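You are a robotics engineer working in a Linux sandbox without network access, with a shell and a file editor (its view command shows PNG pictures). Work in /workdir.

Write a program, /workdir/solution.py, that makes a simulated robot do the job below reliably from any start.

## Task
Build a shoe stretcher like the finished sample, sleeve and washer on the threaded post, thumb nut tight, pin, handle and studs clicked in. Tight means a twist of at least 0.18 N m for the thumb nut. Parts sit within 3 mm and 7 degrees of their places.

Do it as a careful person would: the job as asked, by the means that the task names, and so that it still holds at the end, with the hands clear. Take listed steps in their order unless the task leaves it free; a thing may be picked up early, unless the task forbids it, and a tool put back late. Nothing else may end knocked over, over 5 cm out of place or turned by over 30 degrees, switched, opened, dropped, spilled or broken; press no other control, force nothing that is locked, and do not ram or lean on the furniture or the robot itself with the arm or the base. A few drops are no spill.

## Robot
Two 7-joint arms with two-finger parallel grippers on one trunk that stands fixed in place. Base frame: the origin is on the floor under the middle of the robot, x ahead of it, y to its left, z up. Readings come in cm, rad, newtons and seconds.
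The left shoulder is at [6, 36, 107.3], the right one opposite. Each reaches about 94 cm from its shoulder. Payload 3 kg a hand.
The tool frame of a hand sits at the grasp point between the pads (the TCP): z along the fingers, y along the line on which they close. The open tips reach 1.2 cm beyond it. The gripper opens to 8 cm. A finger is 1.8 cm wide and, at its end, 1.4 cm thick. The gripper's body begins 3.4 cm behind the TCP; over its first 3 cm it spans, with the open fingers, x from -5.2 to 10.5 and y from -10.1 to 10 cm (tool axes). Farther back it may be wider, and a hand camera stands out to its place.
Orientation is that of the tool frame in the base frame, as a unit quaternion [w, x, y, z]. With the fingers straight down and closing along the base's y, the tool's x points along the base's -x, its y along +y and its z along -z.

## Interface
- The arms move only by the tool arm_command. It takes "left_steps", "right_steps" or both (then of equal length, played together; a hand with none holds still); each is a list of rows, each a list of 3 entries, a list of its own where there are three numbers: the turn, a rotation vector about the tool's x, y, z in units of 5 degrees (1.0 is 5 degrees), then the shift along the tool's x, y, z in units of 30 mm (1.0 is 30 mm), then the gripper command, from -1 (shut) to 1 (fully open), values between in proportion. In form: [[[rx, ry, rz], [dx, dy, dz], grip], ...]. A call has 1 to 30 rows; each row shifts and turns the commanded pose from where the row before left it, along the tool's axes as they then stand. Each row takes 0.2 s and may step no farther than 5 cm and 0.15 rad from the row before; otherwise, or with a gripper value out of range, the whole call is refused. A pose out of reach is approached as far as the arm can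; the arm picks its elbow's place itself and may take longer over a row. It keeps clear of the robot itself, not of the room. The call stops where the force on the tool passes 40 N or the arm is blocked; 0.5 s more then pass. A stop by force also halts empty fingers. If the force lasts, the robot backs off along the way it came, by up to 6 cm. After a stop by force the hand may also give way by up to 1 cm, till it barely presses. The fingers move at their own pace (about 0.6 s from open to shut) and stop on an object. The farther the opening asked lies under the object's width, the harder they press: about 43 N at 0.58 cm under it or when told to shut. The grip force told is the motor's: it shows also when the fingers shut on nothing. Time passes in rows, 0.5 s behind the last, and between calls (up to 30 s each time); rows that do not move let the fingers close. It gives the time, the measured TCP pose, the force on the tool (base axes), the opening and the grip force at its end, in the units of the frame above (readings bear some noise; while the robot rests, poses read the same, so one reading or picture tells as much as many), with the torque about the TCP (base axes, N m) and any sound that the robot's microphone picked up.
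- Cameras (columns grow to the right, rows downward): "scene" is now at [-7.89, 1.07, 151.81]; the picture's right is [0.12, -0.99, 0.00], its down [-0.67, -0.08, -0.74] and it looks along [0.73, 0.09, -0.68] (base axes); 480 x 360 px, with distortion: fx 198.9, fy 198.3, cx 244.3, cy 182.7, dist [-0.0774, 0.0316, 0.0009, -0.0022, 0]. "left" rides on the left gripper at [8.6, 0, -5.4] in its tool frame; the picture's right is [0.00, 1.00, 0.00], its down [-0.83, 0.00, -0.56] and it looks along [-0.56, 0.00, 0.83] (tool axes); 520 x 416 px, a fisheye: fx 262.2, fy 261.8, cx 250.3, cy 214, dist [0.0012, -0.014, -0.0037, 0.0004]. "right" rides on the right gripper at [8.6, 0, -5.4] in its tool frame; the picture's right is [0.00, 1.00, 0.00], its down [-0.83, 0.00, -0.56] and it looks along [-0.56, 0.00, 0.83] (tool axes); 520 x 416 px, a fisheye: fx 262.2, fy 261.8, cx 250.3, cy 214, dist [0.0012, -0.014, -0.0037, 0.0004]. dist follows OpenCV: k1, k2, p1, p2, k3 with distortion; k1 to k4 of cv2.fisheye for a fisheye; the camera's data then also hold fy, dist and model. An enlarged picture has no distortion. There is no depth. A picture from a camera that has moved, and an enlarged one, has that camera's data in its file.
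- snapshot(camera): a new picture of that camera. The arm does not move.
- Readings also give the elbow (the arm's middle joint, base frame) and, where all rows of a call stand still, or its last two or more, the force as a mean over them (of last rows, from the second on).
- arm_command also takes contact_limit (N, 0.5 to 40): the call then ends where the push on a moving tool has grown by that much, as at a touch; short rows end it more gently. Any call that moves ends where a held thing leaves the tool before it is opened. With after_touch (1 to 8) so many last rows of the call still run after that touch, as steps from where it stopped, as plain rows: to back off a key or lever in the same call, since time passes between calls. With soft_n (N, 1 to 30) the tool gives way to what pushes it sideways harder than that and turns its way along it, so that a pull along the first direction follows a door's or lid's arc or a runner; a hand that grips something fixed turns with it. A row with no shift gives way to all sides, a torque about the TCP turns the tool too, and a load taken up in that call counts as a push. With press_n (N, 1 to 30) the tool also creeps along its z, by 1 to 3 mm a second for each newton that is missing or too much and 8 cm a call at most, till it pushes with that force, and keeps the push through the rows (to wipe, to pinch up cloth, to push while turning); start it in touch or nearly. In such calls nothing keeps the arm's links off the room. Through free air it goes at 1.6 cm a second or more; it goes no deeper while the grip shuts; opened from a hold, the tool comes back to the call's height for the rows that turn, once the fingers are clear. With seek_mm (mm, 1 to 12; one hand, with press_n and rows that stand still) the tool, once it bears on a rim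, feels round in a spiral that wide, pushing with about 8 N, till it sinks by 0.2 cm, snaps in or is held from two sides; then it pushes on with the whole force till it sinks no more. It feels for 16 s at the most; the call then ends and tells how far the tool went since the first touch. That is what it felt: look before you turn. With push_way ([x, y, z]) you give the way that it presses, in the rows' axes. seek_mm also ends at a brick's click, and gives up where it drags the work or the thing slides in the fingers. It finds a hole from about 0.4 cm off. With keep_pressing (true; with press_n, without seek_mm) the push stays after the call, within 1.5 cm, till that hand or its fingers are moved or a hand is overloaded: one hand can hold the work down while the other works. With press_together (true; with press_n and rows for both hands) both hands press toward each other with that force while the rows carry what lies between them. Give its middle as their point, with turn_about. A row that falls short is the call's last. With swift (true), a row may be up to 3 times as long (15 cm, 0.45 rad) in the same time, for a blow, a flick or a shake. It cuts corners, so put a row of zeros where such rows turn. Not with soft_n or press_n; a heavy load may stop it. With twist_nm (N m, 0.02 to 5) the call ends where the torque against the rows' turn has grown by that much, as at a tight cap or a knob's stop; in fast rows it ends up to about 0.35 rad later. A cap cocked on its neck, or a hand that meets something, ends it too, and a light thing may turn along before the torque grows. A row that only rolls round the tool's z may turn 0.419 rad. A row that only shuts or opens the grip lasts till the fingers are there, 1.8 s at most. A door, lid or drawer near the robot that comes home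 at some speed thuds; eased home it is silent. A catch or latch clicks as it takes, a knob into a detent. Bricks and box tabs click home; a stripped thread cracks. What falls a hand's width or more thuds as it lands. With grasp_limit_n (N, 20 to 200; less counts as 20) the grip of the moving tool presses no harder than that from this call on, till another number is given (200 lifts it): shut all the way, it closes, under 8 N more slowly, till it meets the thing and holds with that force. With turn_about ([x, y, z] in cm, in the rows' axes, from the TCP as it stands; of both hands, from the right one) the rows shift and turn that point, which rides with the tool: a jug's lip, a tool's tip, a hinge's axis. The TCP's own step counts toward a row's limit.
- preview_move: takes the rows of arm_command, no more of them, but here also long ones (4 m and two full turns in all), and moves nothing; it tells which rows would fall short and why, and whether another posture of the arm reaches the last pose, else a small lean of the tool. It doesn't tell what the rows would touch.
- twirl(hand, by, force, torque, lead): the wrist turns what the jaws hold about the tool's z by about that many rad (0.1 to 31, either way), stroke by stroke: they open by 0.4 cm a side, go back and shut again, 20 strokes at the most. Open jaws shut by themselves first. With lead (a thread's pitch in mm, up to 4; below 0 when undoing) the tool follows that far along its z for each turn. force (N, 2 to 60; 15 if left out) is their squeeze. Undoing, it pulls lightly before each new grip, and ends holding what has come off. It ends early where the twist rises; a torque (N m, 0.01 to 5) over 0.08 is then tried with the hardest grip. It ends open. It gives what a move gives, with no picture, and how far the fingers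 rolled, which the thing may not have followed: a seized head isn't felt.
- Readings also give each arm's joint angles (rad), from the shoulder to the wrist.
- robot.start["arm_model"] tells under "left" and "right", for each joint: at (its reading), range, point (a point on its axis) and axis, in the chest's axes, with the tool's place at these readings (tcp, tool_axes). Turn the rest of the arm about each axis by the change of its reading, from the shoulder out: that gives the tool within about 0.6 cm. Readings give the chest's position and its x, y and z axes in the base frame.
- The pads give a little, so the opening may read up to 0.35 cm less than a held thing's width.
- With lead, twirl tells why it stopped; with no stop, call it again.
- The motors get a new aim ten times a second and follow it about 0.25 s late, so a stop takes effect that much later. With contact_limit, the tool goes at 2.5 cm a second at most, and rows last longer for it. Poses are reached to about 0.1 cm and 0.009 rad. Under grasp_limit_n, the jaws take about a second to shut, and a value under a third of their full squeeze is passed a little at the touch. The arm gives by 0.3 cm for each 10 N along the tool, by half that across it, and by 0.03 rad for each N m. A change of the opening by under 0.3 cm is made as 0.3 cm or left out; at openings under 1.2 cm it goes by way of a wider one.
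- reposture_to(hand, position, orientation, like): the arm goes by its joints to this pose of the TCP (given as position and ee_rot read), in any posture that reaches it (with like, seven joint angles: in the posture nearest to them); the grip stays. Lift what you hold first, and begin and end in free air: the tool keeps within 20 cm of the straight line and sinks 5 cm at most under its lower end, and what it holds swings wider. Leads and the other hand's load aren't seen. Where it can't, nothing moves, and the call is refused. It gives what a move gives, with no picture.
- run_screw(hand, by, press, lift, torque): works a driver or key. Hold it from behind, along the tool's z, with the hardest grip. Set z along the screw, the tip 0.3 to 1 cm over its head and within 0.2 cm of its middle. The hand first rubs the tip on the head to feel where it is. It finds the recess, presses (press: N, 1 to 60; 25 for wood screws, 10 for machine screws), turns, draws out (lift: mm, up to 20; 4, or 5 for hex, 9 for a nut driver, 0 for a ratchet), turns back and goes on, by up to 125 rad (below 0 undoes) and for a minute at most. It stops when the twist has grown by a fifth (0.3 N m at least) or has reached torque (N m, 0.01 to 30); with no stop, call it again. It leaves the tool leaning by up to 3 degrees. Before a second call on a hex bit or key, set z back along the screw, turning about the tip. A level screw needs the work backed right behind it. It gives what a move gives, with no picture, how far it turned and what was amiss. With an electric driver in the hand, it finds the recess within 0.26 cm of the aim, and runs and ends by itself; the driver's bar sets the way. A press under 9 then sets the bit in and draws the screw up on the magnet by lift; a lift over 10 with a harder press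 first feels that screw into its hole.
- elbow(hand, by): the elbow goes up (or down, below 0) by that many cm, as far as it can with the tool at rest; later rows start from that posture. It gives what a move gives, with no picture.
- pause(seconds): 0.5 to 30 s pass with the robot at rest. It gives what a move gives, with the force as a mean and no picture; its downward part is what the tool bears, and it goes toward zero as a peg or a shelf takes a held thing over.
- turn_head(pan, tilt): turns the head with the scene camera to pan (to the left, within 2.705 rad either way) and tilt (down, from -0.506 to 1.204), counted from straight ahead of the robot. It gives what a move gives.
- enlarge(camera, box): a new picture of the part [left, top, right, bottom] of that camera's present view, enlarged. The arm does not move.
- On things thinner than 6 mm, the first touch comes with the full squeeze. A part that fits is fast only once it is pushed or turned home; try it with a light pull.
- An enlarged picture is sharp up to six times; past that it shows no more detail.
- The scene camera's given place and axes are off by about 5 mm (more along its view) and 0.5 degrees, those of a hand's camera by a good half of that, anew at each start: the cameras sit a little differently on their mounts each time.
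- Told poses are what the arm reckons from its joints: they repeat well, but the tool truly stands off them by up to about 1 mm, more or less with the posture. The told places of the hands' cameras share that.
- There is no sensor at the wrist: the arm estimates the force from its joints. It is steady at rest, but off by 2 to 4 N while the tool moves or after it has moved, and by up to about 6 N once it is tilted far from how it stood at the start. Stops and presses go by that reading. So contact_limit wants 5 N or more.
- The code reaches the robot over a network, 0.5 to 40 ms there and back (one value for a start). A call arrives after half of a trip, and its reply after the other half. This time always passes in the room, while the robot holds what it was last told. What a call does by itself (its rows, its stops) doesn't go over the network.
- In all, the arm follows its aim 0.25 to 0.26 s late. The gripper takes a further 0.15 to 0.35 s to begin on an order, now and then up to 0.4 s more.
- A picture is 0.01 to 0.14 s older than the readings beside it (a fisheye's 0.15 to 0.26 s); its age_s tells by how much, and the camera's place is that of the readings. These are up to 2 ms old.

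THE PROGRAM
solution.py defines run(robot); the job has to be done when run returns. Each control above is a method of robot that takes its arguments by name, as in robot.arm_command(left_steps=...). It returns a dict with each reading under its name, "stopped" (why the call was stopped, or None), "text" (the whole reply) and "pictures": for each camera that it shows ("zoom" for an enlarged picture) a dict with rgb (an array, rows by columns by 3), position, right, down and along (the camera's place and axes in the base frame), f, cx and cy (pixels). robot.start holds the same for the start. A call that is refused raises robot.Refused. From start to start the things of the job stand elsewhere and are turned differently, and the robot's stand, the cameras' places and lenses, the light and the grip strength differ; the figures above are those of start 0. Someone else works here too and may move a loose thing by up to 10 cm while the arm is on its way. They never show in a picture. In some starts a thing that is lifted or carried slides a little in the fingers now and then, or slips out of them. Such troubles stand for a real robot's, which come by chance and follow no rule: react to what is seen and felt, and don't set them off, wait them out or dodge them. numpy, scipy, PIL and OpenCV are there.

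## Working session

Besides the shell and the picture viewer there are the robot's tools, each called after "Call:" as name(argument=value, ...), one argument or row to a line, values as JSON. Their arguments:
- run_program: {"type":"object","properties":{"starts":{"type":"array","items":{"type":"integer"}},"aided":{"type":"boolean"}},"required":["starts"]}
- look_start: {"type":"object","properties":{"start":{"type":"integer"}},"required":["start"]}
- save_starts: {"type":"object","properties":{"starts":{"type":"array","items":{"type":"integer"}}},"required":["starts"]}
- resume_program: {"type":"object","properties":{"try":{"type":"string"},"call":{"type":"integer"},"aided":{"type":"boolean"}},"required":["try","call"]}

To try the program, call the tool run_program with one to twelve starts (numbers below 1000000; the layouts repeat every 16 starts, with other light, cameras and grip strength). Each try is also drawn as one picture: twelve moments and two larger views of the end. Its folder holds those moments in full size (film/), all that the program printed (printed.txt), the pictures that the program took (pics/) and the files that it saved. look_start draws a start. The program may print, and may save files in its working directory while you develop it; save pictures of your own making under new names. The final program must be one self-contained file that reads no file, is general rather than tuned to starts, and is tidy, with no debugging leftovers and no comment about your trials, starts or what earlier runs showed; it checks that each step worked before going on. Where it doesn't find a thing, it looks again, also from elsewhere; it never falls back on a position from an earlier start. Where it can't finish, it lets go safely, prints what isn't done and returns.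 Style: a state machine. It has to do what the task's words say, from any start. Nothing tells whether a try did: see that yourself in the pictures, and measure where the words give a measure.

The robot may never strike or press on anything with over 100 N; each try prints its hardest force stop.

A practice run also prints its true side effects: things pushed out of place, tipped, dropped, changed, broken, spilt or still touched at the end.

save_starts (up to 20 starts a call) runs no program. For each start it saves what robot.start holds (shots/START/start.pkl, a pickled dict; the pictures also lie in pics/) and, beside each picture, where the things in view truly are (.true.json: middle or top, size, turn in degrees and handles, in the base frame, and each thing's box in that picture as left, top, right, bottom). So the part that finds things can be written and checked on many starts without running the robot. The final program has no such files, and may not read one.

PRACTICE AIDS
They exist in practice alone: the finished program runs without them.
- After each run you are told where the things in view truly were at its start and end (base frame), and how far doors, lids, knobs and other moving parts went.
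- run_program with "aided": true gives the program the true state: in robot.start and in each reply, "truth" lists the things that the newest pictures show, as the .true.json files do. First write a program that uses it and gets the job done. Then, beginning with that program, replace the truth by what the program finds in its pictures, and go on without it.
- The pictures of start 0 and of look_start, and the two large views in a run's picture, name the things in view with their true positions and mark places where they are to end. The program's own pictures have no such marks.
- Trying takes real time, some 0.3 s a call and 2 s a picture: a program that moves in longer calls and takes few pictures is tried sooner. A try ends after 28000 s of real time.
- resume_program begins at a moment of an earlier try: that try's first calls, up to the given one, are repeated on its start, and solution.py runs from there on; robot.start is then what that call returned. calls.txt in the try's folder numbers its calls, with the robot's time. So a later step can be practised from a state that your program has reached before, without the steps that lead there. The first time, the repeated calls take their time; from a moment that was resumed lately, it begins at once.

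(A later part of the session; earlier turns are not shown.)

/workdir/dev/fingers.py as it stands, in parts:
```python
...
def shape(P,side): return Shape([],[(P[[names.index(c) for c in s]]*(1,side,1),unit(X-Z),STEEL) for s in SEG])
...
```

Call:
run_program(
  starts=[176,177,178,179,180,181,182,183],
)

```text
start 176: the program ran to its end; ended at 944 s after 594 calls; force stops 0; side effects: none; picture: runs/038_start176/film.png
truly, at the start (base frame, cm): stretcher frame middle [75.4, 11.8, 78.4], turned 177.0 degrees; spreader sleeve middle [69.8, 10.5, 77.3], turned -7.0 degrees; left toe half middle [62.3, 35.5, 77.4], turned -12.0 degrees; right toe half middle [78.9, 31.3, 77.4], turned -1.0 degrees; bridge plate middle [68.9, -4.1, 77.4], turned -106.0 degrees; washer middle [62.3, -3.1, 79.0], turned -88.0 degrees; stretcher heel middle [79.5, -8.3, 78.0], turned 117.0 degrees; thumb nut middle [71.4, -30.2, 76.7], turned -109.0 degrees; lock pin middle [61.7, 10.1, 78.0], turned -88.0 degrees; stretcher handle middle [74.0, -21.3, 76.7], turned -170.0 degrees; pressure stud middle [61.4, 19.5, 78.4], turned -88.0 degrees; pressure stud middle [61.6, 14.9, 78.4], turned -88.0 degrees; peg block middle [61.8, 8.1, 77.4], turned -88.0 degrees; rest block middle [68.9, -4.1, 76.6], turned -106.0 degrees; finished sample stretcher middle [86.0, 25.0, 78.8], turned 0.0 degrees; shoe box lid middle [100.1, -14.9, 99.8], turned -90.0 degrees
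truly, at the end (base frame, cm): stretcher frame middle [68.7, 17.0, 78.4], turned 179.0 degrees; left toe half middle [70.3, 5.9, 77.7], turned 179.0 degrees; right toe half middle [66.7, 5.9, 77.7], turned -180.0 degrees; bridge plate middle [68.5, 10.1, 79.3], turned 179.0 degrees; stretcher heel middle [68.8, 22.6, 78.0], turned 179.0 degrees; thumb nut middle [68.5, 10.0, 80.4], turned -161.0 degrees; lock pin middle [68.7, 22.5, 79.3], turned -60.0 degrees; stretcher handle middle [68.8, 27.6, 79.1], turned 0.0 degrees; pressure stud middle [70.1, 5.8, 79.2], turned -91.0 degrees; pressure stud middle [66.8, 5.8, 79.3], turned -90.0 degrees
truly, parts that move: stapler arm turns from 0 (shut) to 9 (open) degrees: -0 at the start, -0 to -0 on the way, -0 at the end
fetch: the heel is not where it was expected
The shoe stretcher is built.

start 177: the program ran to its end; ended at 813 s after 506 calls; force stops 0; side effects: none; picture: runs/038_start177/film.png
truly, at the start (base frame, cm): stretcher frame middle [71.3, -7.8, 78.4], turned -6.0 degrees; spreader sleeve middle [63.2, 5.6, 77.3], turned 151.0 degrees; left toe half middle [69.7, 13.2, 77.4], turned 7.0 degrees; right toe half middle [78.1, 16.6, 77.4], turned -11.0 degrees; bridge plate middle [68.1, -34.7, 77.4], turned -99.0 degrees; washer middle [62.7, -23.4, 79.0], turned -88.0 degrees; stretcher heel middle [78.2, -45.6, 78.0], turned -160.0 degrees; thumb nut middle [68.2, -45.7, 76.7], turned -159.0 degrees; lock pin middle [62.2, -10.2, 78.0], turned -88.0 degrees; stretcher handle middle [78.6, -21.5, 76.7], turned 5.0 degrees; pressure stud middle [61.9, -0.7, 78.4], turned -88.0 degrees; pressure stud middle [62.0, -5.4, 78.4], turned -88.0 degrees; finished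 sample stretcher middle [86.0, 5.1, 78.8], turned 0.0 degrees; peg block middle [62.3, -12.2, 77.4], turned -88.0 degrees; rest block middle [68.1, -34.7, 76.6], turned -99.0 degrees; stapler arm middle [104.1, 15.0, 80.1], turned to -0.0 degrees (shut 0.0, open 9.0)
truly, at the end (base frame, cm): stretcher frame middle [71.3, -7.3, 78.4], turned -5.0 degrees; spreader sleeve middle [71.9, -0.4, 77.6], turned 175.0 degrees; left toe half middle [70.4, 3.9, 77.7], turned -5.0 degrees; right toe half middle [74.1, 3.6, 77.7], turned -5.0 degrees; bridge plate middle [71.9, -0.4, 79.3], turned -5.0 degrees; washer middle [71.9, -0.4, 79.6], turned -36.0 degrees; stretcher heel middle [70.8, -12.8, 78.0], turned -5.0 degrees; thumb nut middle [71.9, -0.3, 80.4], turned 160.0 degrees; lock pin middle [70.7, -12.8, 79.3], turned -98.0 degrees; stretcher handle middle [70.3, -17.9, 79.1], turned 174.0 degrees; pressure stud middle [70.6, 4.0, 79.2], turned 175.0 degrees; pressure stud middle [74.0, 3.7, 79.2], turned -95.0 degrees
truly, parts that move: stapler arm turns from 0 (shut) to 9 (open) degrees: -0 at the start, -0 to -0 on the way, -0 at the end
fetch: the right toe is not where it was expected
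The shoe stretcher is built.

start 178: the program ran to its end; ended at 764 s after 460 calls; force stops 0; side effects: none; picture: runs/038_start178/film.png
truly, at the start (base frame, cm): stretcher frame middle [67.2, -1.0, 78.4], turned 7.0 degrees; spreader sleeve middle [56.1, 19.5, 77.3], turned -6.0 degrees; left toe half middle [63.4, 23.4, 77.4], turned 0.0 degrees; right toe half middle [70.7, 22.8, 77.4], turned 26.0 degrees; bridge plate middle [56.5, -19.2, 77.4], turned -100.0 degrees; washer middle [59.6, -12.3, 79.0], turned -87.0 degrees; stretcher heel middle [67.4, -26.6, 78.0], turned -25.0 degrees; thumb nut middle [76.4, -19.7, 76.7], turned -6.0 degrees; lock pin middle [58.8, 0.9, 78.0], turned -87.0 degrees; stretcher handle middle [59.2, -5.6, 79.5], turned -87.0 degrees; pressure stud middle [58.3, 10.4, 78.4], turned -87.0 degrees; pressure stud middle [58.6, 5.7, 78.4], turned -87.0 degrees; rest block middle [56.5, -19.2, 76.6], turned -100.0 degrees; peg block middle [58.9, -1.1, 77.4], turned -87.0 degrees; sample sign middle [82.0, -7.5, 77.7], turned -90.0 degrees; shoe box lid middle [95.1, -24.9, 99.8], turned -90.0 degrees
truly, at the end (base frame, cm): stretcher frame middle [67.1, -0.9, 78.4], turned 8.0 degrees; spreader sleeve middle [66.1, 5.9, 77.6], turned 33.0 degrees; left toe half middle [63.7, 9.7, 77.7], turned 9.0 degrees; right toe half middle [67.4, 10.3, 77.7], turned 9.0 degrees; bridge plate middle [66.2, 5.9, 79.3], turned 8.0 degrees; washer middle [66.2, 5.9, 79.6], turned -81.0 degrees; stretcher heel middle [67.9, -6.4, 78.0], turned 8.0 degrees; thumb nut middle [66.1, 6.0, 80.4], turned 6.0 degrees; lock pin middle [67.9, -6.4, 79.3], turned -83.0 degrees; stretcher handle middle [68.7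, -11.4, 79.1], turned -173.0 degrees; pressure stud middle [63.8, 9.8, 79.3], turned -51.0 degrees; pressure stud middle [67.2, 10.3, 79.3], turned -81.0 degrees
truly, parts that move: stapler arm turns from 0 (shut) to 9 (open) degrees: -0 at the start, -0 to -0 on the way, -0 at the end
The shoe stretcher is built.

start 179: the program ran to its end; ended at 939 s after 600 calls; force stops 0; side effects: none; picture: runs/038_start179/film.png
truly, at the start (base frame, cm): stretcher frame middle [77.7, -12.9, 78.4], turned 4.0 degrees; spreader sleeve middle [71.4, -18.4, 77.3], turned -74.0 degrees; left toe half middle [61.4, 17.1, 77.4], turned -3.0 degrees; right toe half middle [76.3, 18.4, 77.4], turned 8.0 degrees; bridge plate middle [64.9, -30.3, 77.4], turned -59.0 degrees; washer middle [62.0, -16.9, 79.0], turned -95.0 degrees; stretcher heel middle [69.1, -40.7, 78.0], turned -67.0 degrees; thumb nut middle [73.3, -29.6, 76.7], turned -27.0 degrees; lock pin middle [63.1, -3.8, 78.0], turned -95.0 degrees; stretcher handle middle [66.1, -12.4, 76.7], turned 138.0 degrees; pressure stud middle [63.9, 5.7, 78.4], turned -95.0 degrees; pressure stud middle [63.5, 1.0, 78.4], turned -95.0 degrees; rest block middle [64.9, -30.3, 76.6], turned -59.0 degrees; peg block middle [62.9, -5.8, 77.4], turned -95.0 degrees; finished sample stretcher middle [86.0, 10.0, 78.8], turned 0.0 degrees
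truly, at the end (base frame, cm): stretcher frame middle [72.7, -3.8, 78.4], turned 9.0 degrees; spreader sleeve middle [71.7, 3.1, 77.6], turned -76.0 degrees; left toe half middle [69.2, 6.8, 77.7], turned 10.0 degrees; right toe half middle [72.8, 7.3, 77.7], turned 10.0 degrees; bridge plate middle [71.7, 3.0, 79.3], turned 8.0 degrees; washer middle [71.6, 3.0, 79.6], turned -22.0 degrees; stretcher heel middle [73.7, -9.2, 78.0], turned 9.0 degrees; thumb nut middle [71.6, 3.1, 80.4], turned -110.0 degrees; lock pin middle [73.6, -9.3, 79.3], turned -114.0 degrees; stretcher handle middle [74.4, -14.3, 79.1], turned -173.0 degrees; pressure stud middle [69.3, 6.9, 79.2], turned -47.0 degrees; pressure stud middle [72.6, 7.4, 79.2], turned -80.0 degrees
truly, parts that move: stapler arm turns from 0 (shut) to 9 (open) degrees: -0 at the start, -0 to -0 on the way, -0 at the end
set_down: the part left the fingers
present: the part left the fingers
The shoe stretcher is built.

start 180: the program ran to its end; ended at 961 s after 597 calls; force stops 0; side effects: none; picture: runs/038_start180/film.png
truly, at the start (base frame, cm): stretcher frame middle [69.7, -12.4, 78.4], turned 4.0 degrees; spreader sleeve middle [68.6, 11.3, 77.3], turned 90.0 degrees; left toe half middle [61.7, 20.3, 77.4], turned -15.0 degrees; right toe half middle [70.8, 19.8, 77.4], turned 7.0 degrees; bridge plate middle [56.4, -26.5, 77.4], turned -109.0 degrees; washer middle [59.8, -15.7, 79.0], turned -81.0 degrees; stretcher heel middle [63.8, -45.0, 78.0], turned -35.0 degrees; thumb nut middle [64.0, -30.1, 76.7], turned -176.0 degrees; lock pin middle [57.7, -2.6, 78.0], turned -81.0 degrees; stretcher handle middle [74.0, -15.6, 76.7], turned 85.0 degrees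; pressure stud middle [56.2, 6.7, 78.4], turned -81.0 degrees; pressure stud middle [57.0, 2.1, 78.4], turned -81.0 degrees; rest block middle [56.4, -26.5, 76.6], turned -109.0 degrees; peg block middle [58.0, -4.6, 77.4], turned -81.0 degrees; shoe box lid middle [95.1, -29.9, 99.8], turned -90.0 degrees; finished sample stretcher middle [81.0, 10.1, 78.8], turned 0.0 degrees
truly, at the end (base frame, cm): stretcher frame middle [64.7, -4.2, 78.4], turned 10.0 degrees; spreader sleeve middle [63.5, 2.8, 77.6], turned 66.0 degrees; left toe half middle [61.0, 6.4, 77.7], turned 11.0 degrees; right toe half middle [64.6, 7.1, 77.7], turned 9.0 degrees; bridge plate middle [63.5, 2.7, 79.3], turned -171.0 degrees; stretcher heel middle [65.7, -9.7, 78.0], turned 10.0 degrees; thumb nut middle [63.5, 2.7, 80.4], turned 121.0 degrees; lock pin middle [65.6, -9.6, 79.3], turned -115.0 degrees; stretcher handle middle [66.5, -14.7, 79.1], turned -171.0 degrees; pressure stud middle [61.1, 6.5, 79.3], turned 130.0 degrees; pressure stud middle [64.4, 7.1, 79.3], turned -81.0 degrees
truly, parts that move: stapler arm turns from 0 (shut) to 9 (open) degrees: -0 at the start, -0 to -0 on the way, -0 at the end
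present: the part left the fingers
present: the part left the fingers
The shoe stretcher is built.

start 181: the program ran to its end; ended at 798 s after 505 calls; force stops 0; side effects: none; picture: runs/038_start181/film.png
truly, at the start (base frame, cm): stretcher frame middle [44.6, 9.3, 78.4], turned -3.0 degrees; spreader sleeve middle [53.8, 22.5, 77.3], turned -74.0 degrees; left toe half middle [41.9, 33.8, 77.4], turned -19.0 degrees; right toe half middle [52.6, 32.1, 77.4], turned -13.0 degrees; bridge plate middle [36.9, -10.4, 77.4], turned -105.0 degrees; washer middle [36.1, -3.5, 79.0], turned -94.0 degrees; stretcher heel middle [41.5, -28.0, 78.0], turned 22.0 degrees; thumb nut middle [43.0, -17.5, 76.7], turned 50.0 degrees; lock pin middle [37.1, 9.7, 78.0], turned -94.0 degrees; stretcher handle middle [50.6, -11.5, 76.7], turned 1.0 degrees; pressure stud middle [37.8, 19.1, 78.4], turned -94.0 degrees; pressure stud middle [37.4, 14.4, 78.4], turned -94.0 degrees; finished sample stretcher middle [61.0, 25.0, 78.8], turned 0.0 degrees; shoe box lid middle [75.1, -14.9, 99.8], turned -90.0 degrees; empty size 38 shoe box middle [75.1, -14.9, 98.3], turned -90.0 degrees; shoe box lid middle [75.2, -14.7, 90.9], turned -91.0 degrees
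truly, at the end (base frame, cm): stretcher frame middle [44.5, 9.6, 78.4], turned -2.0 degrees; spreader sleeve middle [44.7, 16.5, 77.6], turned -25.0 degrees; left toe half middle [43.0, 20.6, 77.7], turned -1.0 degrees; right toe half middle [46.7, 20.5, 77.7], turned -2.0 degrees; bridge plate middle [44.8, 16.4, 79.3], turned 178.0 degrees; washer middle [44.7, 16.5, 79.6], turned -152.0 degrees; stretcher heel middle [44.3, 4.0, 78.0], turned -3.0 degrees; thumb nut middle [44.7, 16.5, 80.4], turned -144.0 degrees; lock pin middle [44.3, 4.0, 79.3], turned -33.0 degrees; stretcher handle middle [44.2, -1.1, 79.1], turned 177.0 degrees; pressure stud middle [43.1, 20.7, 79.2], turned -30.0 degrees; pressure stud middle [46.6, 20.6, 79.2], turned -61.0 degrees; leather pump box lid middle [75.0, -55.1, 82.9], turned -93.0 degrees
truly, parts that move: stapler arm turns from 0 (shut) to 9 (open) degrees: -0 at the start, -0 to -0 on the way, -0 at the end
The shoe stretcher is built.

start 182: the program ran to its end; ended at 1183 s after 732 calls; force stops 0; side effects: none; picture: runs/038_start182/film.png
truly, at the start (base frame, cm): stretcher frame middle [82.7, -3.7, 78.4], turned -3.0 degrees; spreader sleeve middle [78.0, 13.9, 77.3], turned -128.0 degrees; left toe half middle [71.1, 27.3, 77.4], turned -5.0 degrees; right toe half middle [80.8, 26.8, 77.4], turned 10.0 degrees; bridge plate middle [74.3, -12.4, 77.4], turned -71.0 degrees; washer middle [67.4, -9.6, 79.0], turned -88.0 degrees; stretcher heel middle [76.5, -22.5, 78.0], turned -126.0 degrees; thumb nut middle [82.3, -32.4, 76.7], turned -44.0 degrees; lock pin middle [66.9, 3.6, 78.0], turned -88.0 degrees; stretcher handle middle [78.8, -4.7, 76.7], turned -90.0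 degrees; pressure stud middle [66.5, 13.1, 78.4], turned -88.0 degrees; pressure stud middle [66.7, 8.4, 78.4], turned -88.0 degrees; rest block middle [74.3, -12.4, 76.6], turned -71.0 degrees; peg block middle [67.0, 1.6, 77.4], turned -88.0 degrees
truly, at the end (base frame, cm): stretcher frame middle [72.4, 17.1, 78.4], turned 8.0 degrees; spreader sleeve middle [71.4, 23.9, 77.6], turned -154.0 degrees; left toe half middle [69.0, 27.7, 77.7], turned 8.0 degrees; right toe half middle [72.6, 28.3, 77.7], turned 8.0 degrees; bridge plate middle [71.3, 23.9, 79.3], turned 8.0 degrees; washer middle [71.3, 23.9, 79.6], turned -112.0 degrees; stretcher heel middle [73.2, 11.7, 78.0], turned 8.0 degrees; thumb nut middle [71.4, 24.0, 80.4], turned -64.0 degrees; lock pin middle [73.2, 11.6, 79.3], turned -83.0 degrees; stretcher handle middle [74.0, 6.6, 79.1], turned -173.0 degrees; pressure stud middle [72.5, 28.4, 79.2], turned -82.0 degrees; pressure stud middle [69.1, 27.8, 79.2], turned -82.0 degrees
truly, parts that move: stapler arm turns from 0 (shut) to 9 (open) degrees: -0 at the start, -0 to -0 on the way, -0 at the end
present: the part left the fingers
present: the part left the fingers
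The shoe stretcher is built.

start 183: the program ran to its end; ended at 777 s after 484 calls; force stops 0; side effects: none; picture: runs/038_start183/film.png
truly, at the start (base frame, cm): stretcher frame middle [76.9, 3.0, 78.4], turned -4.0 degrees; spreader sleeve middle [70.4, 0.8, 77.3], turned -152.0 degrees; left toe half middle [62.9, 22.4, 77.4], turned -12.0 degrees; right toe half middle [75.9, 24.7, 77.4], turned -4.0 degrees; bridge plate middle [69.7, -15.0, 77.4], turned -72.0 degrees; washer middle [63.2, -13.2, 79.0], turned -90.0 degrees; stretcher heel middle [72.2, -25.8, 78.0], turned -42.0 degrees; thumb nut middle [71.3, -34.7, 76.7], turned -31.0 degrees; lock pin middle [63.2, 0.0, 78.0], turned -90.0 degrees; stretcher handle middle [68.7, -8.0, 76.7], turned 92.0 degrees; pressure stud middle [63.2, 9.5, 78.4], turned -90.0 degrees; pressure stud middle [63.2, 4.8, 78.4], turned -90.0 degrees; rest block middle [69.7, -15.0, 76.6], turned -72.0 degrees; peg block middle [63.2, -2.0, 77.4], turned -90.0 degrees; finished sample stretcher middle [86.0, 15.0, 78.8], turned 0.0 degrees; shoe box lid middle [100.1, -24.9, 99.8], turned -90.0 degrees
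truly, at the end (base frame, cm): stretcher frame middle [76.6, 2.6, 78.4], turned -3.0 degrees; spreader sleeve middle [77.1, 9.5, 77.6], turned -123.0 degrees; left toe half middle [75.5, 13.7, 77.7], turned -3.0 degrees; right toe half middle [79.1, 13.5, 77.7], turned -2.0 degrees; bridge plate middle [77.0, 9.4, 79.3], turned -3.0 degrees; washer middle [77.1, 9.4, 79.6], turned -123.0 degrees; stretcher heel middle [76.4, -3.0, 78.0], turned -4.0 degrees; thumb nut middle [77.0, 9.5, 80.4], turned 39.0 degrees; lock pin middle [76.3, -3.0, 79.3], turned -95.0 degrees; stretcher handle middle [76.0, -8.1, 79.1], turned -5.0 degrees; pressure stud middle [75.6, 13.8, 79.2], turned -63.0 degrees; pressure stud middle [78.9, 13.6, 79.2], turned -93.0 degrees
truly, parts that move: stapler arm turns from 0 (shut) to 9 (open) degrees: -0 at the start, -0 to -0 on the way, -0 at the end
The shoe stretcher is built.
```

```bash
cd /workdir && md5sum solution.py dev/backup/final_1520.py && ls runs | tail -20 && ls runs/038_start176 runs/038_start180 && ls runs/038_start176/film runs/038_start176/pics | tail -40
```

```text
0beacbb1bb3c124c406d61859ca012d4  solution.py
0beacbb1bb3c124c406d61859ca012d4  dev/backup/final_1520.py
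036_start164
036_start165
036_start166
036_start167
037_start168
037_start169
037_start170
037_start171
037_start172
037_start173
037_start174
037_start175
038_start176
038_start177
038_start178
038_start179
038_start180
038_start181
038_start182
038_start183
runs/038_start176:
calls.txt
film
film.png
pics
printed.txt
solution.py

runs/038_start180:
calls.txt
film
film.png
pics
printed.txt
solution.py
548_zoom.json
548_zoom.png
549_zoom.json
549_zoom.png
556_zoom.json
556_zoom.png
559_zoom.json
559_zoom.png
565_zoom.json
565_zoom.png
575_zoom.json
575_zoom.png
579_zoom.json
579_zoom.png
583_zoom.json
583_zoom.png
587_zoom.json
587_zoom.png
591_zoom.json
591_zoom.png
594_zoom.json
594_zoom.png
595_zoom.json
595_zoom.png
607_zoom.json
607_zoom.png
610_zoom.json
610_zoom.png
613_zoom.json
613_zoom.png
618_zoom.json
618_zoom.png
622_zoom.json
622_zoom.png
625_zoom.json
625_zoom.png
626_zoom.json
626_zoom.png
637_zoom.json
637_zoom.png
```

```bash
cd /workdir && for d in runs/037_* runs/038_*; do echo "== $d"; cat $d/printed.txt | tail -8; done
```

```text
== runs/037_start168
The shoe stretcher is built.
== runs/037_start169
The shoe stretcher is built.
== runs/037_start170
The shoe stretcher is built.
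== runs/037_start171
set_down: the part left the fingers
The shoe stretcher is built.
== runs/037_start172
present: the part left the fingers
The shoe stretcher is built.
== runs/037_start173
The shoe stretcher is built.
== runs/037_start174
The shoe stretcher is built.
== runs/037_start175
present: the part left the fingers
present: the part left the fingers
The shoe stretcher is built.
== runs/038_start176
fetch: the heel is not where it was expected
The shoe stretcher is built.
== runs/038_start177
fetch: the right toe is not where it was expected
The shoe stretcher is built.
== runs/038_start178
The shoe stretcher is built.
== runs/038_start179
set_down: the part left the fingers
present: the part left the fingers
The shoe stretcher is built.
== runs/038_start180
present: the part left the fingers
present: the part left the fingers
The shoe stretcher is built.
== runs/038_start181
The shoe stretcher is built.
== runs/038_start182
present: the part left the fingers
present: the part left the fingers
The shoe stretcher is built.
== runs/038_start183
The shoe stretcher is built.
```

View /workdir/runs/038_start176/film.png

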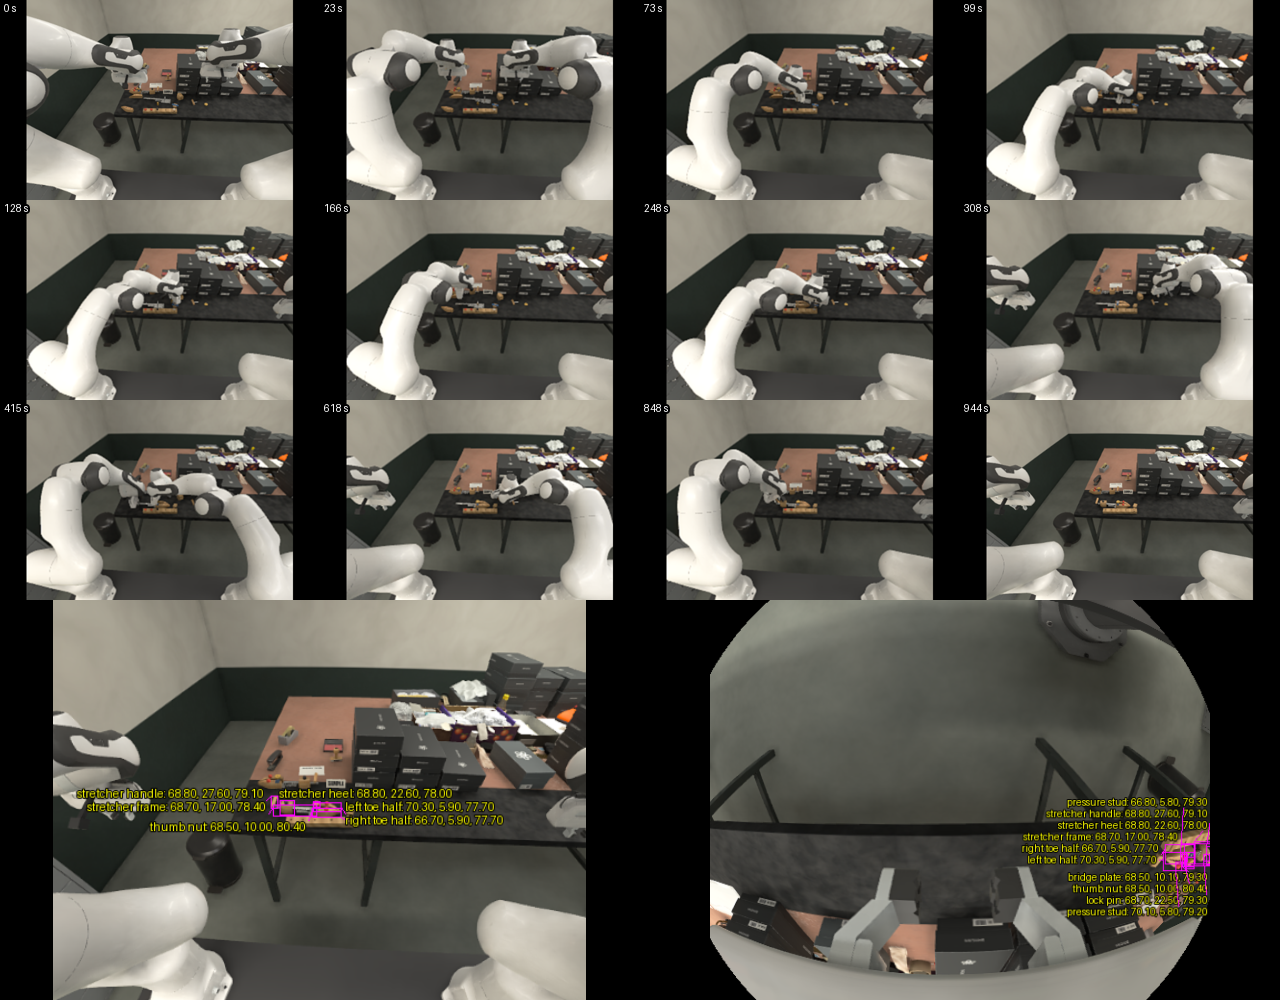

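View /workdir/runs/038_start180/film.png

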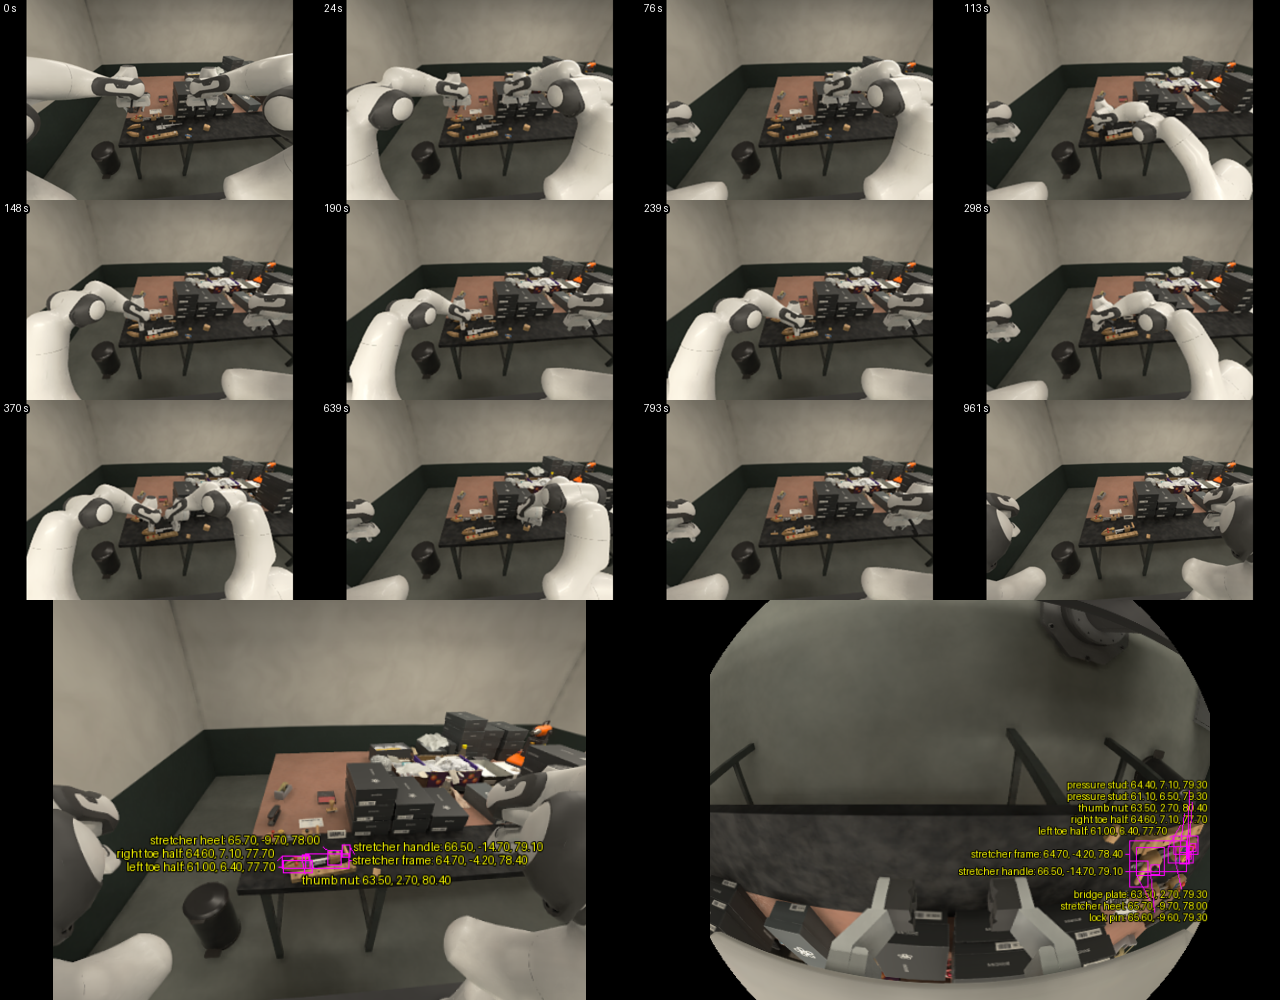

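```bash
cd /workdir && ls runs/038_start176/film runs/038_start180/film && cat dev/pp.py && grep -n "twirl" runs/038_start176/calls.txt | cut -c1-220 | head -20; grep -n "twirl" runs/038_start180/calls.txt | cut -c1-220 | head -20
```

```text
runs/038_start176/film:
00_0s.png
01_23s.png
02_73s.png
03_99s.png
04_128s.png
05_166s.png
06_248s.png
07_308s.png
08_415s.png
09_618s.png
10_848s.png
11_944s.png

runs/038_start180/film:
00_0s.png
01_24s.png
02_76s.png
03_113s.png
04_148s.png
05_190s.png
06_239s.png
07_298s.png
08_370s.png
09_639s.png
10_793s.png
11_961s.png
"""pp.py size cols run n n n: tile raw pictures"""
import sys,glob,cv2,numpy as np
size,cols=int(sys.argv[1]),int(sys.argv[2]); ims=[]
for n in sys.argv[4:]:
    t=cv2.resize(cv2.imread(glob.glob('/workdir/runs/%s/pics/%03d_*.png'%(sys.argv[3],int(n)))[0]),(size,size),interpolation=cv2.INTER_AREA); cv2.putText(t,n,(3,14),0,.5,(0,255,255)); ims.append(t)
ims+=[ims[0]*0]*(-len(ims)%cols)
cv2.imwrite('/workdir/pics/m.png',np.vstack([np.hstack(ims[i:i+cols]) for i in range(0,len(ims),cols)]))
301:301 415.2 s twirl
311:311 476.9 s twirl
318:318 545.3 s twirl
325:325 565.7 s twirl
332:332 584.9 s twirl
311:311 443.0 s twirl
318:318 500.1 s twirl
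325:325 566.2 s twirl
335:335 587.7 s twirl
342:342 606.9 s twirl
```

```bash
cd /workdir && ls runs/038_start176/pics | grep png | tr '\n' ' '; echo; echo; ls runs/038_start180/pics | grep png | tr '\n' ' '; echo; grep -n -i "spare\|decoy\|wrong\|other size" solution.py | head -20
```

```text
000_left.png 000_right.png 000_scene.png 003_left.png 004_zoom.png 007_zoom.png 009_zoom.png 012_right.png 013_zoom.png 017_zoom.png 018_zoom.png 023_left.png 024_zoom.png 029_left.png 031_right.png 032_zoom.png 033_zoom.png 034_zoom.png 035_zoom.png 036_zoom.png 037_zoom.png 039_zoom.png 040_zoom.png 041_zoom.png 042_zoom.png 043_zoom.png 044_zoom.png 045_zoom.png 046_zoom.png 048_zoom.png 049_zoom.png 050_zoom.png 051_zoom.png 052_zoom.png 053_zoom.png 054_zoom.png 055_zoom.png 056_zoom.png 057_zoom.png 059_zoom.png 060_zoom.png 061_zoom.png 062_zoom.png 063_zoom.png 064_zoom.png 069_zoom.png 073_zoom.png 082_zoom.png 093_zoom.png 097_zoom.png 100_zoom.png 106_zoom.png 111_zoom.png 121_zoom.png 125_zoom.png 128_zoom.png 135_zoom.png 139_zoom.png 143_zoom.png 144_zoom.png 155_zoom.png 159_zoom.png 162_zoom.png 168_zoom.png 174_zoom.png 178_zoom.png 179_zoom.png 189_zoom.png 194_zoom.png 197_zoom.png 201_zoom.png 207_zoom.png 211_zoom.png 212_zoom.png 222_zoom.png 225_zoom.png 228_zoom.png 233_zoom.png 237_zoom.png 240_zoom.png 241_zoom.png 251_zoom.png 255_zoom.png 258_zoom.png 262_zoom.png 266_zoom.png 269_zoom.png 270_zoom.png 280_zoom.png 285_zoom.png 288_zoom.png 292_zoom.png 296_zoom.png 299_zoom.png 300_zoom.png 312_zoom.png 315_zoom.png 319_zoom.png 323_zoom.png 332_zoom.png 341_zoom.png 352_zoom.png 360_zoom.png 367_zoom.png 375_zoom.png 388_zoom.png 391_zoom.png 394_zoom.png 403_zoom.png 412_zoom.png 418_zoom.png 421_zoom.png 428_left.png 430_right.png 431_zoom.png 432_zoom.png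 433_zoom.png 434_zoom.png 435_zoom.png 436_zoom.png 437_zoom.png 438_zoom.png 439_zoom.png 440_zoom.png 441_zoom.png 442_zoom.png 448_zoom.png 451_zoom.png 455_zoom.png 459_zoom.png 463_zoom.png 464_zoom.png 473_zoom.png 477_zoom.png 481_zoom.png 485_zoom.png 489_zoom.png 492_zoom.png 493_zoom.png 504_zoom.png 509_zoom.png 512_zoom.png 519_zoom.png 527_zoom.png 532_zoom.png 536_zoom.png 540_zoom.png 545_zoom.png 548_zoom.png 549_zoom.png 556_zoom.png 559_zoom.png 565_zoom.png 575_zoom.png 579_zoom.png 583_zoom.png 587_zoom.png 591_zoom.png 594_zoom.png 595_zoom.png 607_zoom.png 610_zoom.png 613_zoom.png 618_zoom.png 622_zoom.png 625_zoom.png 626_zoom.png 637_zoom.png 

000_left.png 000_right.png 000_scene.png 003_left.png 004_zoom.png 008_zoom.png 009_zoom.png 012_right.png 013_zoom.png 017_zoom.png 018_zoom.png 023_left.png 024_zoom.png 029_left.png 031_right.png 032_zoom.png 033_zoom.png 034_zoom.png 035_zoom.png 037_zoom.png 038_zoom.png 039_zoom.png 041_zoom.png 042_zoom.png 043_zoom.png 044_zoom.png 045_zoom.png 046_zoom.png 048_zoom.png 049_zoom.png 055_zoom.png 058_zoom.png 063_zoom.png 068_zoom.png 078_zoom.png 082_zoom.png 085_zoom.png 090_zoom.png 094_zoom.png 098_zoom.png 099_zoom.png 107_zoom.png 114_zoom.png 117_zoom.png 123_zoom.png 133_left.png 135_right.png 136_zoom.png 137_zoom.png 138_zoom.png 139_zoom.png 140_zoom.png 141_zoom.png 142_zoom.png 143_zoom.png 144_zoom.png 145_zoom.png 146_zoom.png 147_zoom.png 148_zoom.png 149_zoom.png 150_zoom.png 151_zoom.png 156_zoom.png 159_zoom.png 165_zoom.png 169_zoom.png 172_zoom.png 173_zoom.png 185_zoom.png 188_zoom.png 191_zoom.png 195_zoom.png 200_zoom.png 204_zoom.png 205_zoom.png 215_zoom.png 220_zoom.png 223_zoom.png 228_zoom.png 233_zoom.png 236_zoom.png 237_zoom.png 248_zoom.png 251_zoom.png 254_zoom.png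 258_zoom.png 263_zoom.png 266_zoom.png 267_zoom.png 276_zoom.png 284_zoom.png 287_zoom.png 290_zoom.png 294_zoom.png 299_zoom.png 302_zoom.png 303_zoom.png 316_zoom.png 319_zoom.png 323_zoom.png 329_zoom.png 341_zoom.png 351_zoom.png 359_zoom.png 367_zoom.png 377_zoom.png 385_zoom.png 397_zoom.png 401_zoom.png 405_zoom.png 409_zoom.png 418_left.png 420_right.png 421_zoom.png 422_zoom.png 423_zoom.png 424_zoom.png 425_zoom.png 426_zoom.png 427_zoom.png 428_zoom.png 429_zoom.png 430_zoom.png 431_zoom.png 432_zoom.png 436_zoom.png 439_zoom.png 444_zoom.png 448_zoom.png 452_zoom.png 453_zoom.png 462_zoom.png 465_zoom.png 468_zoom.png 472_zoom.png 477_zoom.png 480_zoom.png 481_zoom.png 495_zoom.png 500_zoom.png 504_zoom.png 513_zoom.png 522_zoom.png 529_zoom.png 532_zoom.png 536_zoom.png 540_zoom.png 543_zoom.png 544_zoom.png 554_zoom.png 557_zoom.png 562_zoom.png 573_zoom.png 577_zoom.png 580_zoom.png 584_zoom.png 589_zoom.png 592_zoom.png 593_zoom.png 606_zoom.png 611_zoom.png 615_zoom.png 619_zoom.png 624_zoom.png 627_zoom.png 628_zoom.png 639_zoom.png 
333:    spare: bool = True                 # it may be laid aside to make room
486:                    drops=((lying("pin", 110), lying("pin", 91)),), stands=(on_head,), spare=False,
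493:    return peg_kind("stud", 1.8, 0.13, 1.1, (90, 51, 124, 180), by_the_ends("stud"), spare=False,
1639:        self.failed = []     # moves that went wrong
1785:                relay = (pick + relayed(KINDS[name], put, RELAYS)).min() + 3 * EXTRA_MOVE * (not KINDS[name].spare)
1945:                if other != name and other in bench.lying and PARTS[other].spare}
1963:            if other in bench.lying and PARTS[other].spare and self.stranded(other):
```

```bash
cd /workdir && python3 dev/pp.py 320 4 038_start176 201 212 222 241 251 270 280 300 360 421 556 637 && cp pics/m.png pics/check176.png && python3 dev/pp.py 320 4 038_start180 195 205 215 237 248 267 276 303 367 409 554 639 && cp pics/m.png pics/check180.png
```

```text
(no output)
```

View /workdir/pics/check176.png

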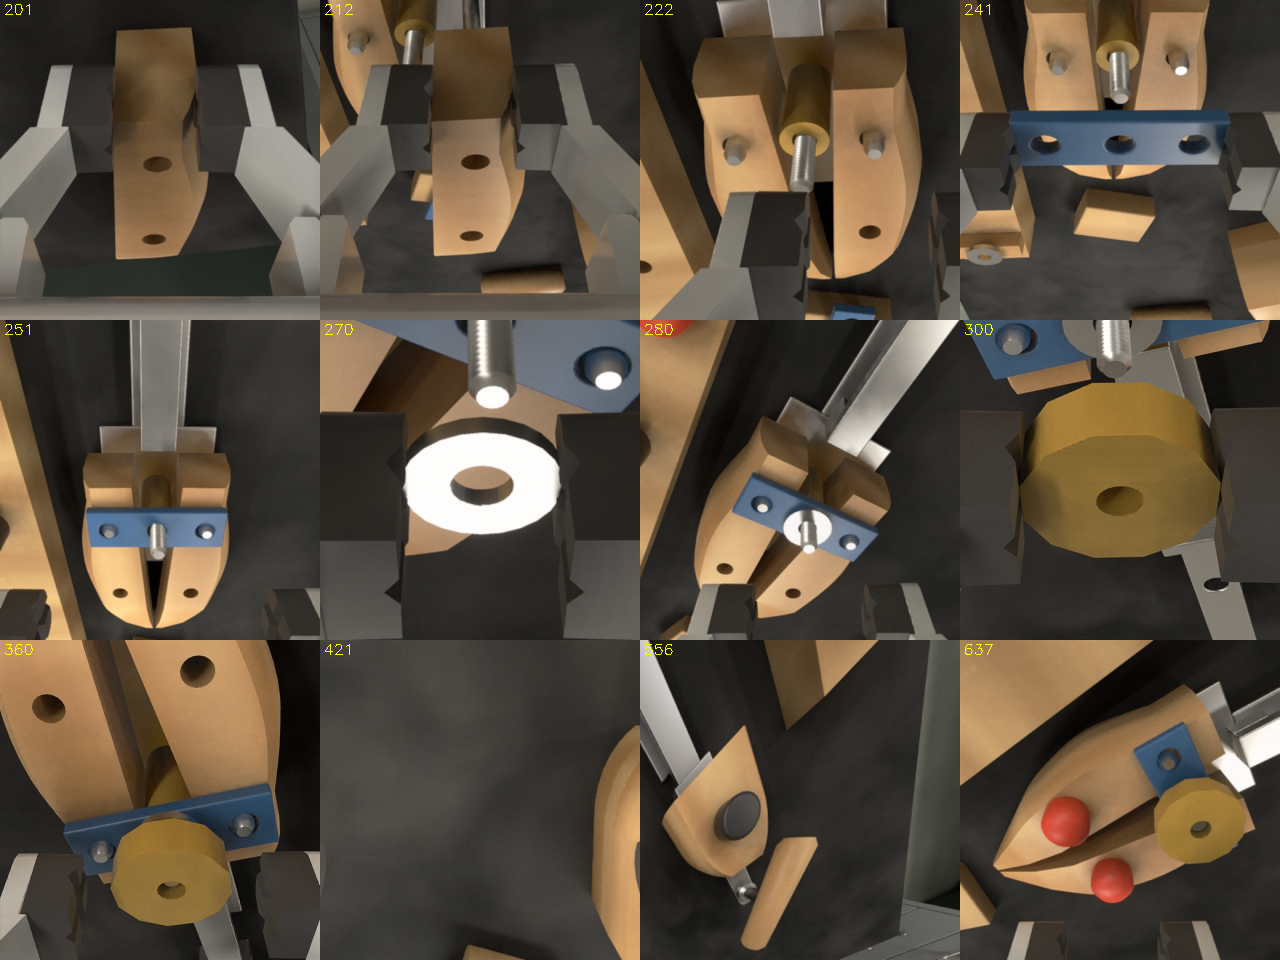

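View /workdir/pics/check180.png

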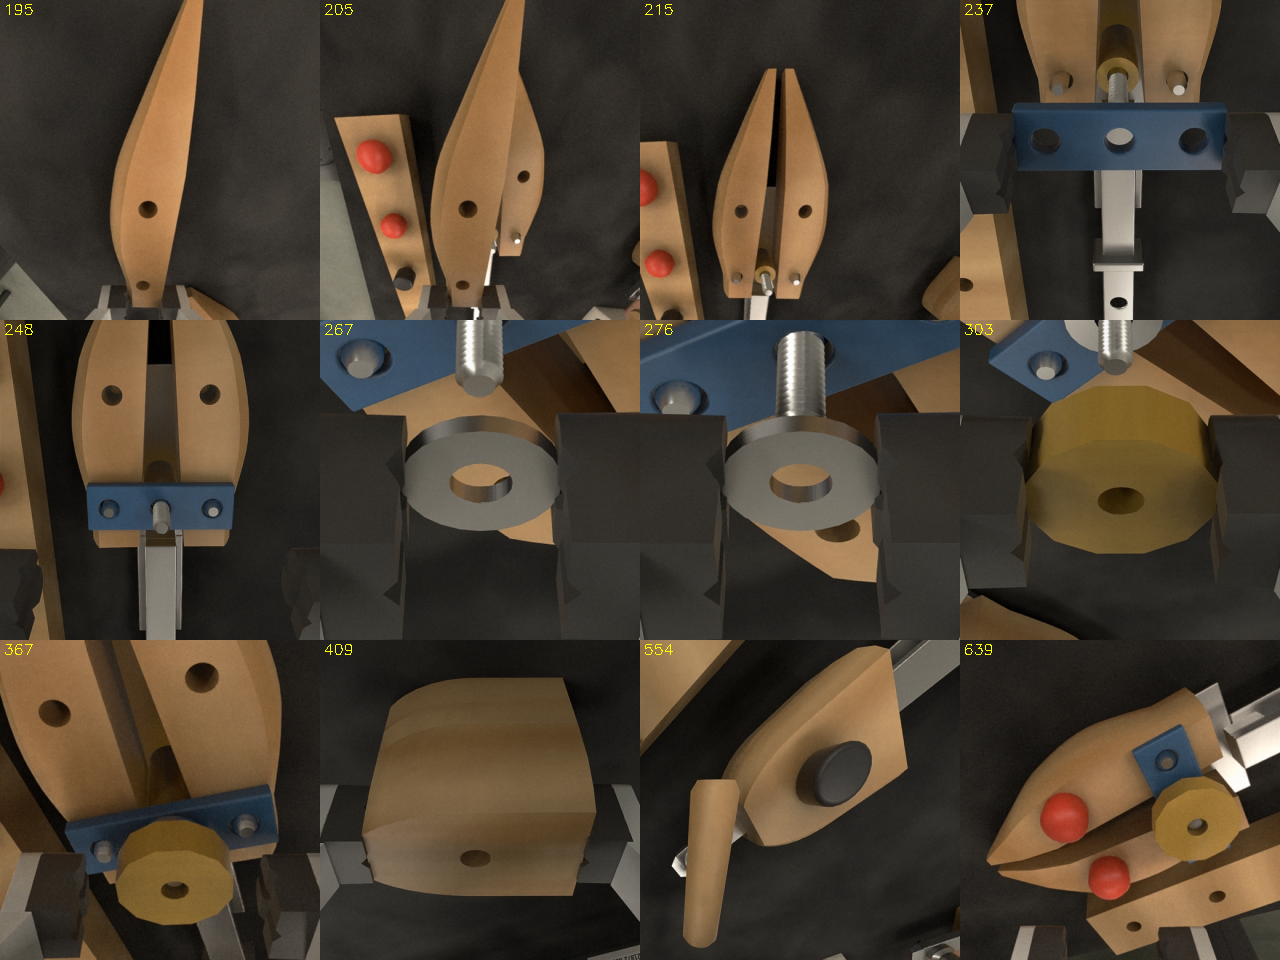

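```bash
cd /workdir && python3 - <<'E'
import cv2,numpy as np
a=cv2.imread('runs/038_start180/film/00_0s.png');b=cv2.imread('runs/038_start180/film/11_961s.png')
print(a.shape)
h,w=a.shape[:2]
def c(i): return cv2.resize(i[int(.52*h):int(.76*h),int(.33*w):int(.8*w)],(1200,460),interpolation=cv2.INTER_CUBIC)
l=cv2.imread('runs/038_start180/pics/029_left.png');r=cv2.imread('runs/038_start180/pics/031_right.png')
cv2.imwrite('pics/check180b.png',np.vstack([c(a),c(b),cv2.resize(np.hstack([l,r]),(1200,480))]))
E
python3 -c "import ast;ast.parse(open('/workdir/solution.py').read());print('parses')"; grep -n "open(\|imread\|imwrite\|truth\|pickle" solution.py | head; grep -n "^import\|^from" solution.py
```

```text
(400, 640, 3)
parses
14:import contextlib
15:import functools
16:import itertools
17:import re
18:from collections import deque, namedtuple
19:from dataclasses import dataclass, replace
21:import cv2
22:import numpy as np
23:from scipy.linalg import block_diag
24:from scipy.spatial import ConvexHull
25:from scipy.spatial.transform import Rotation
```

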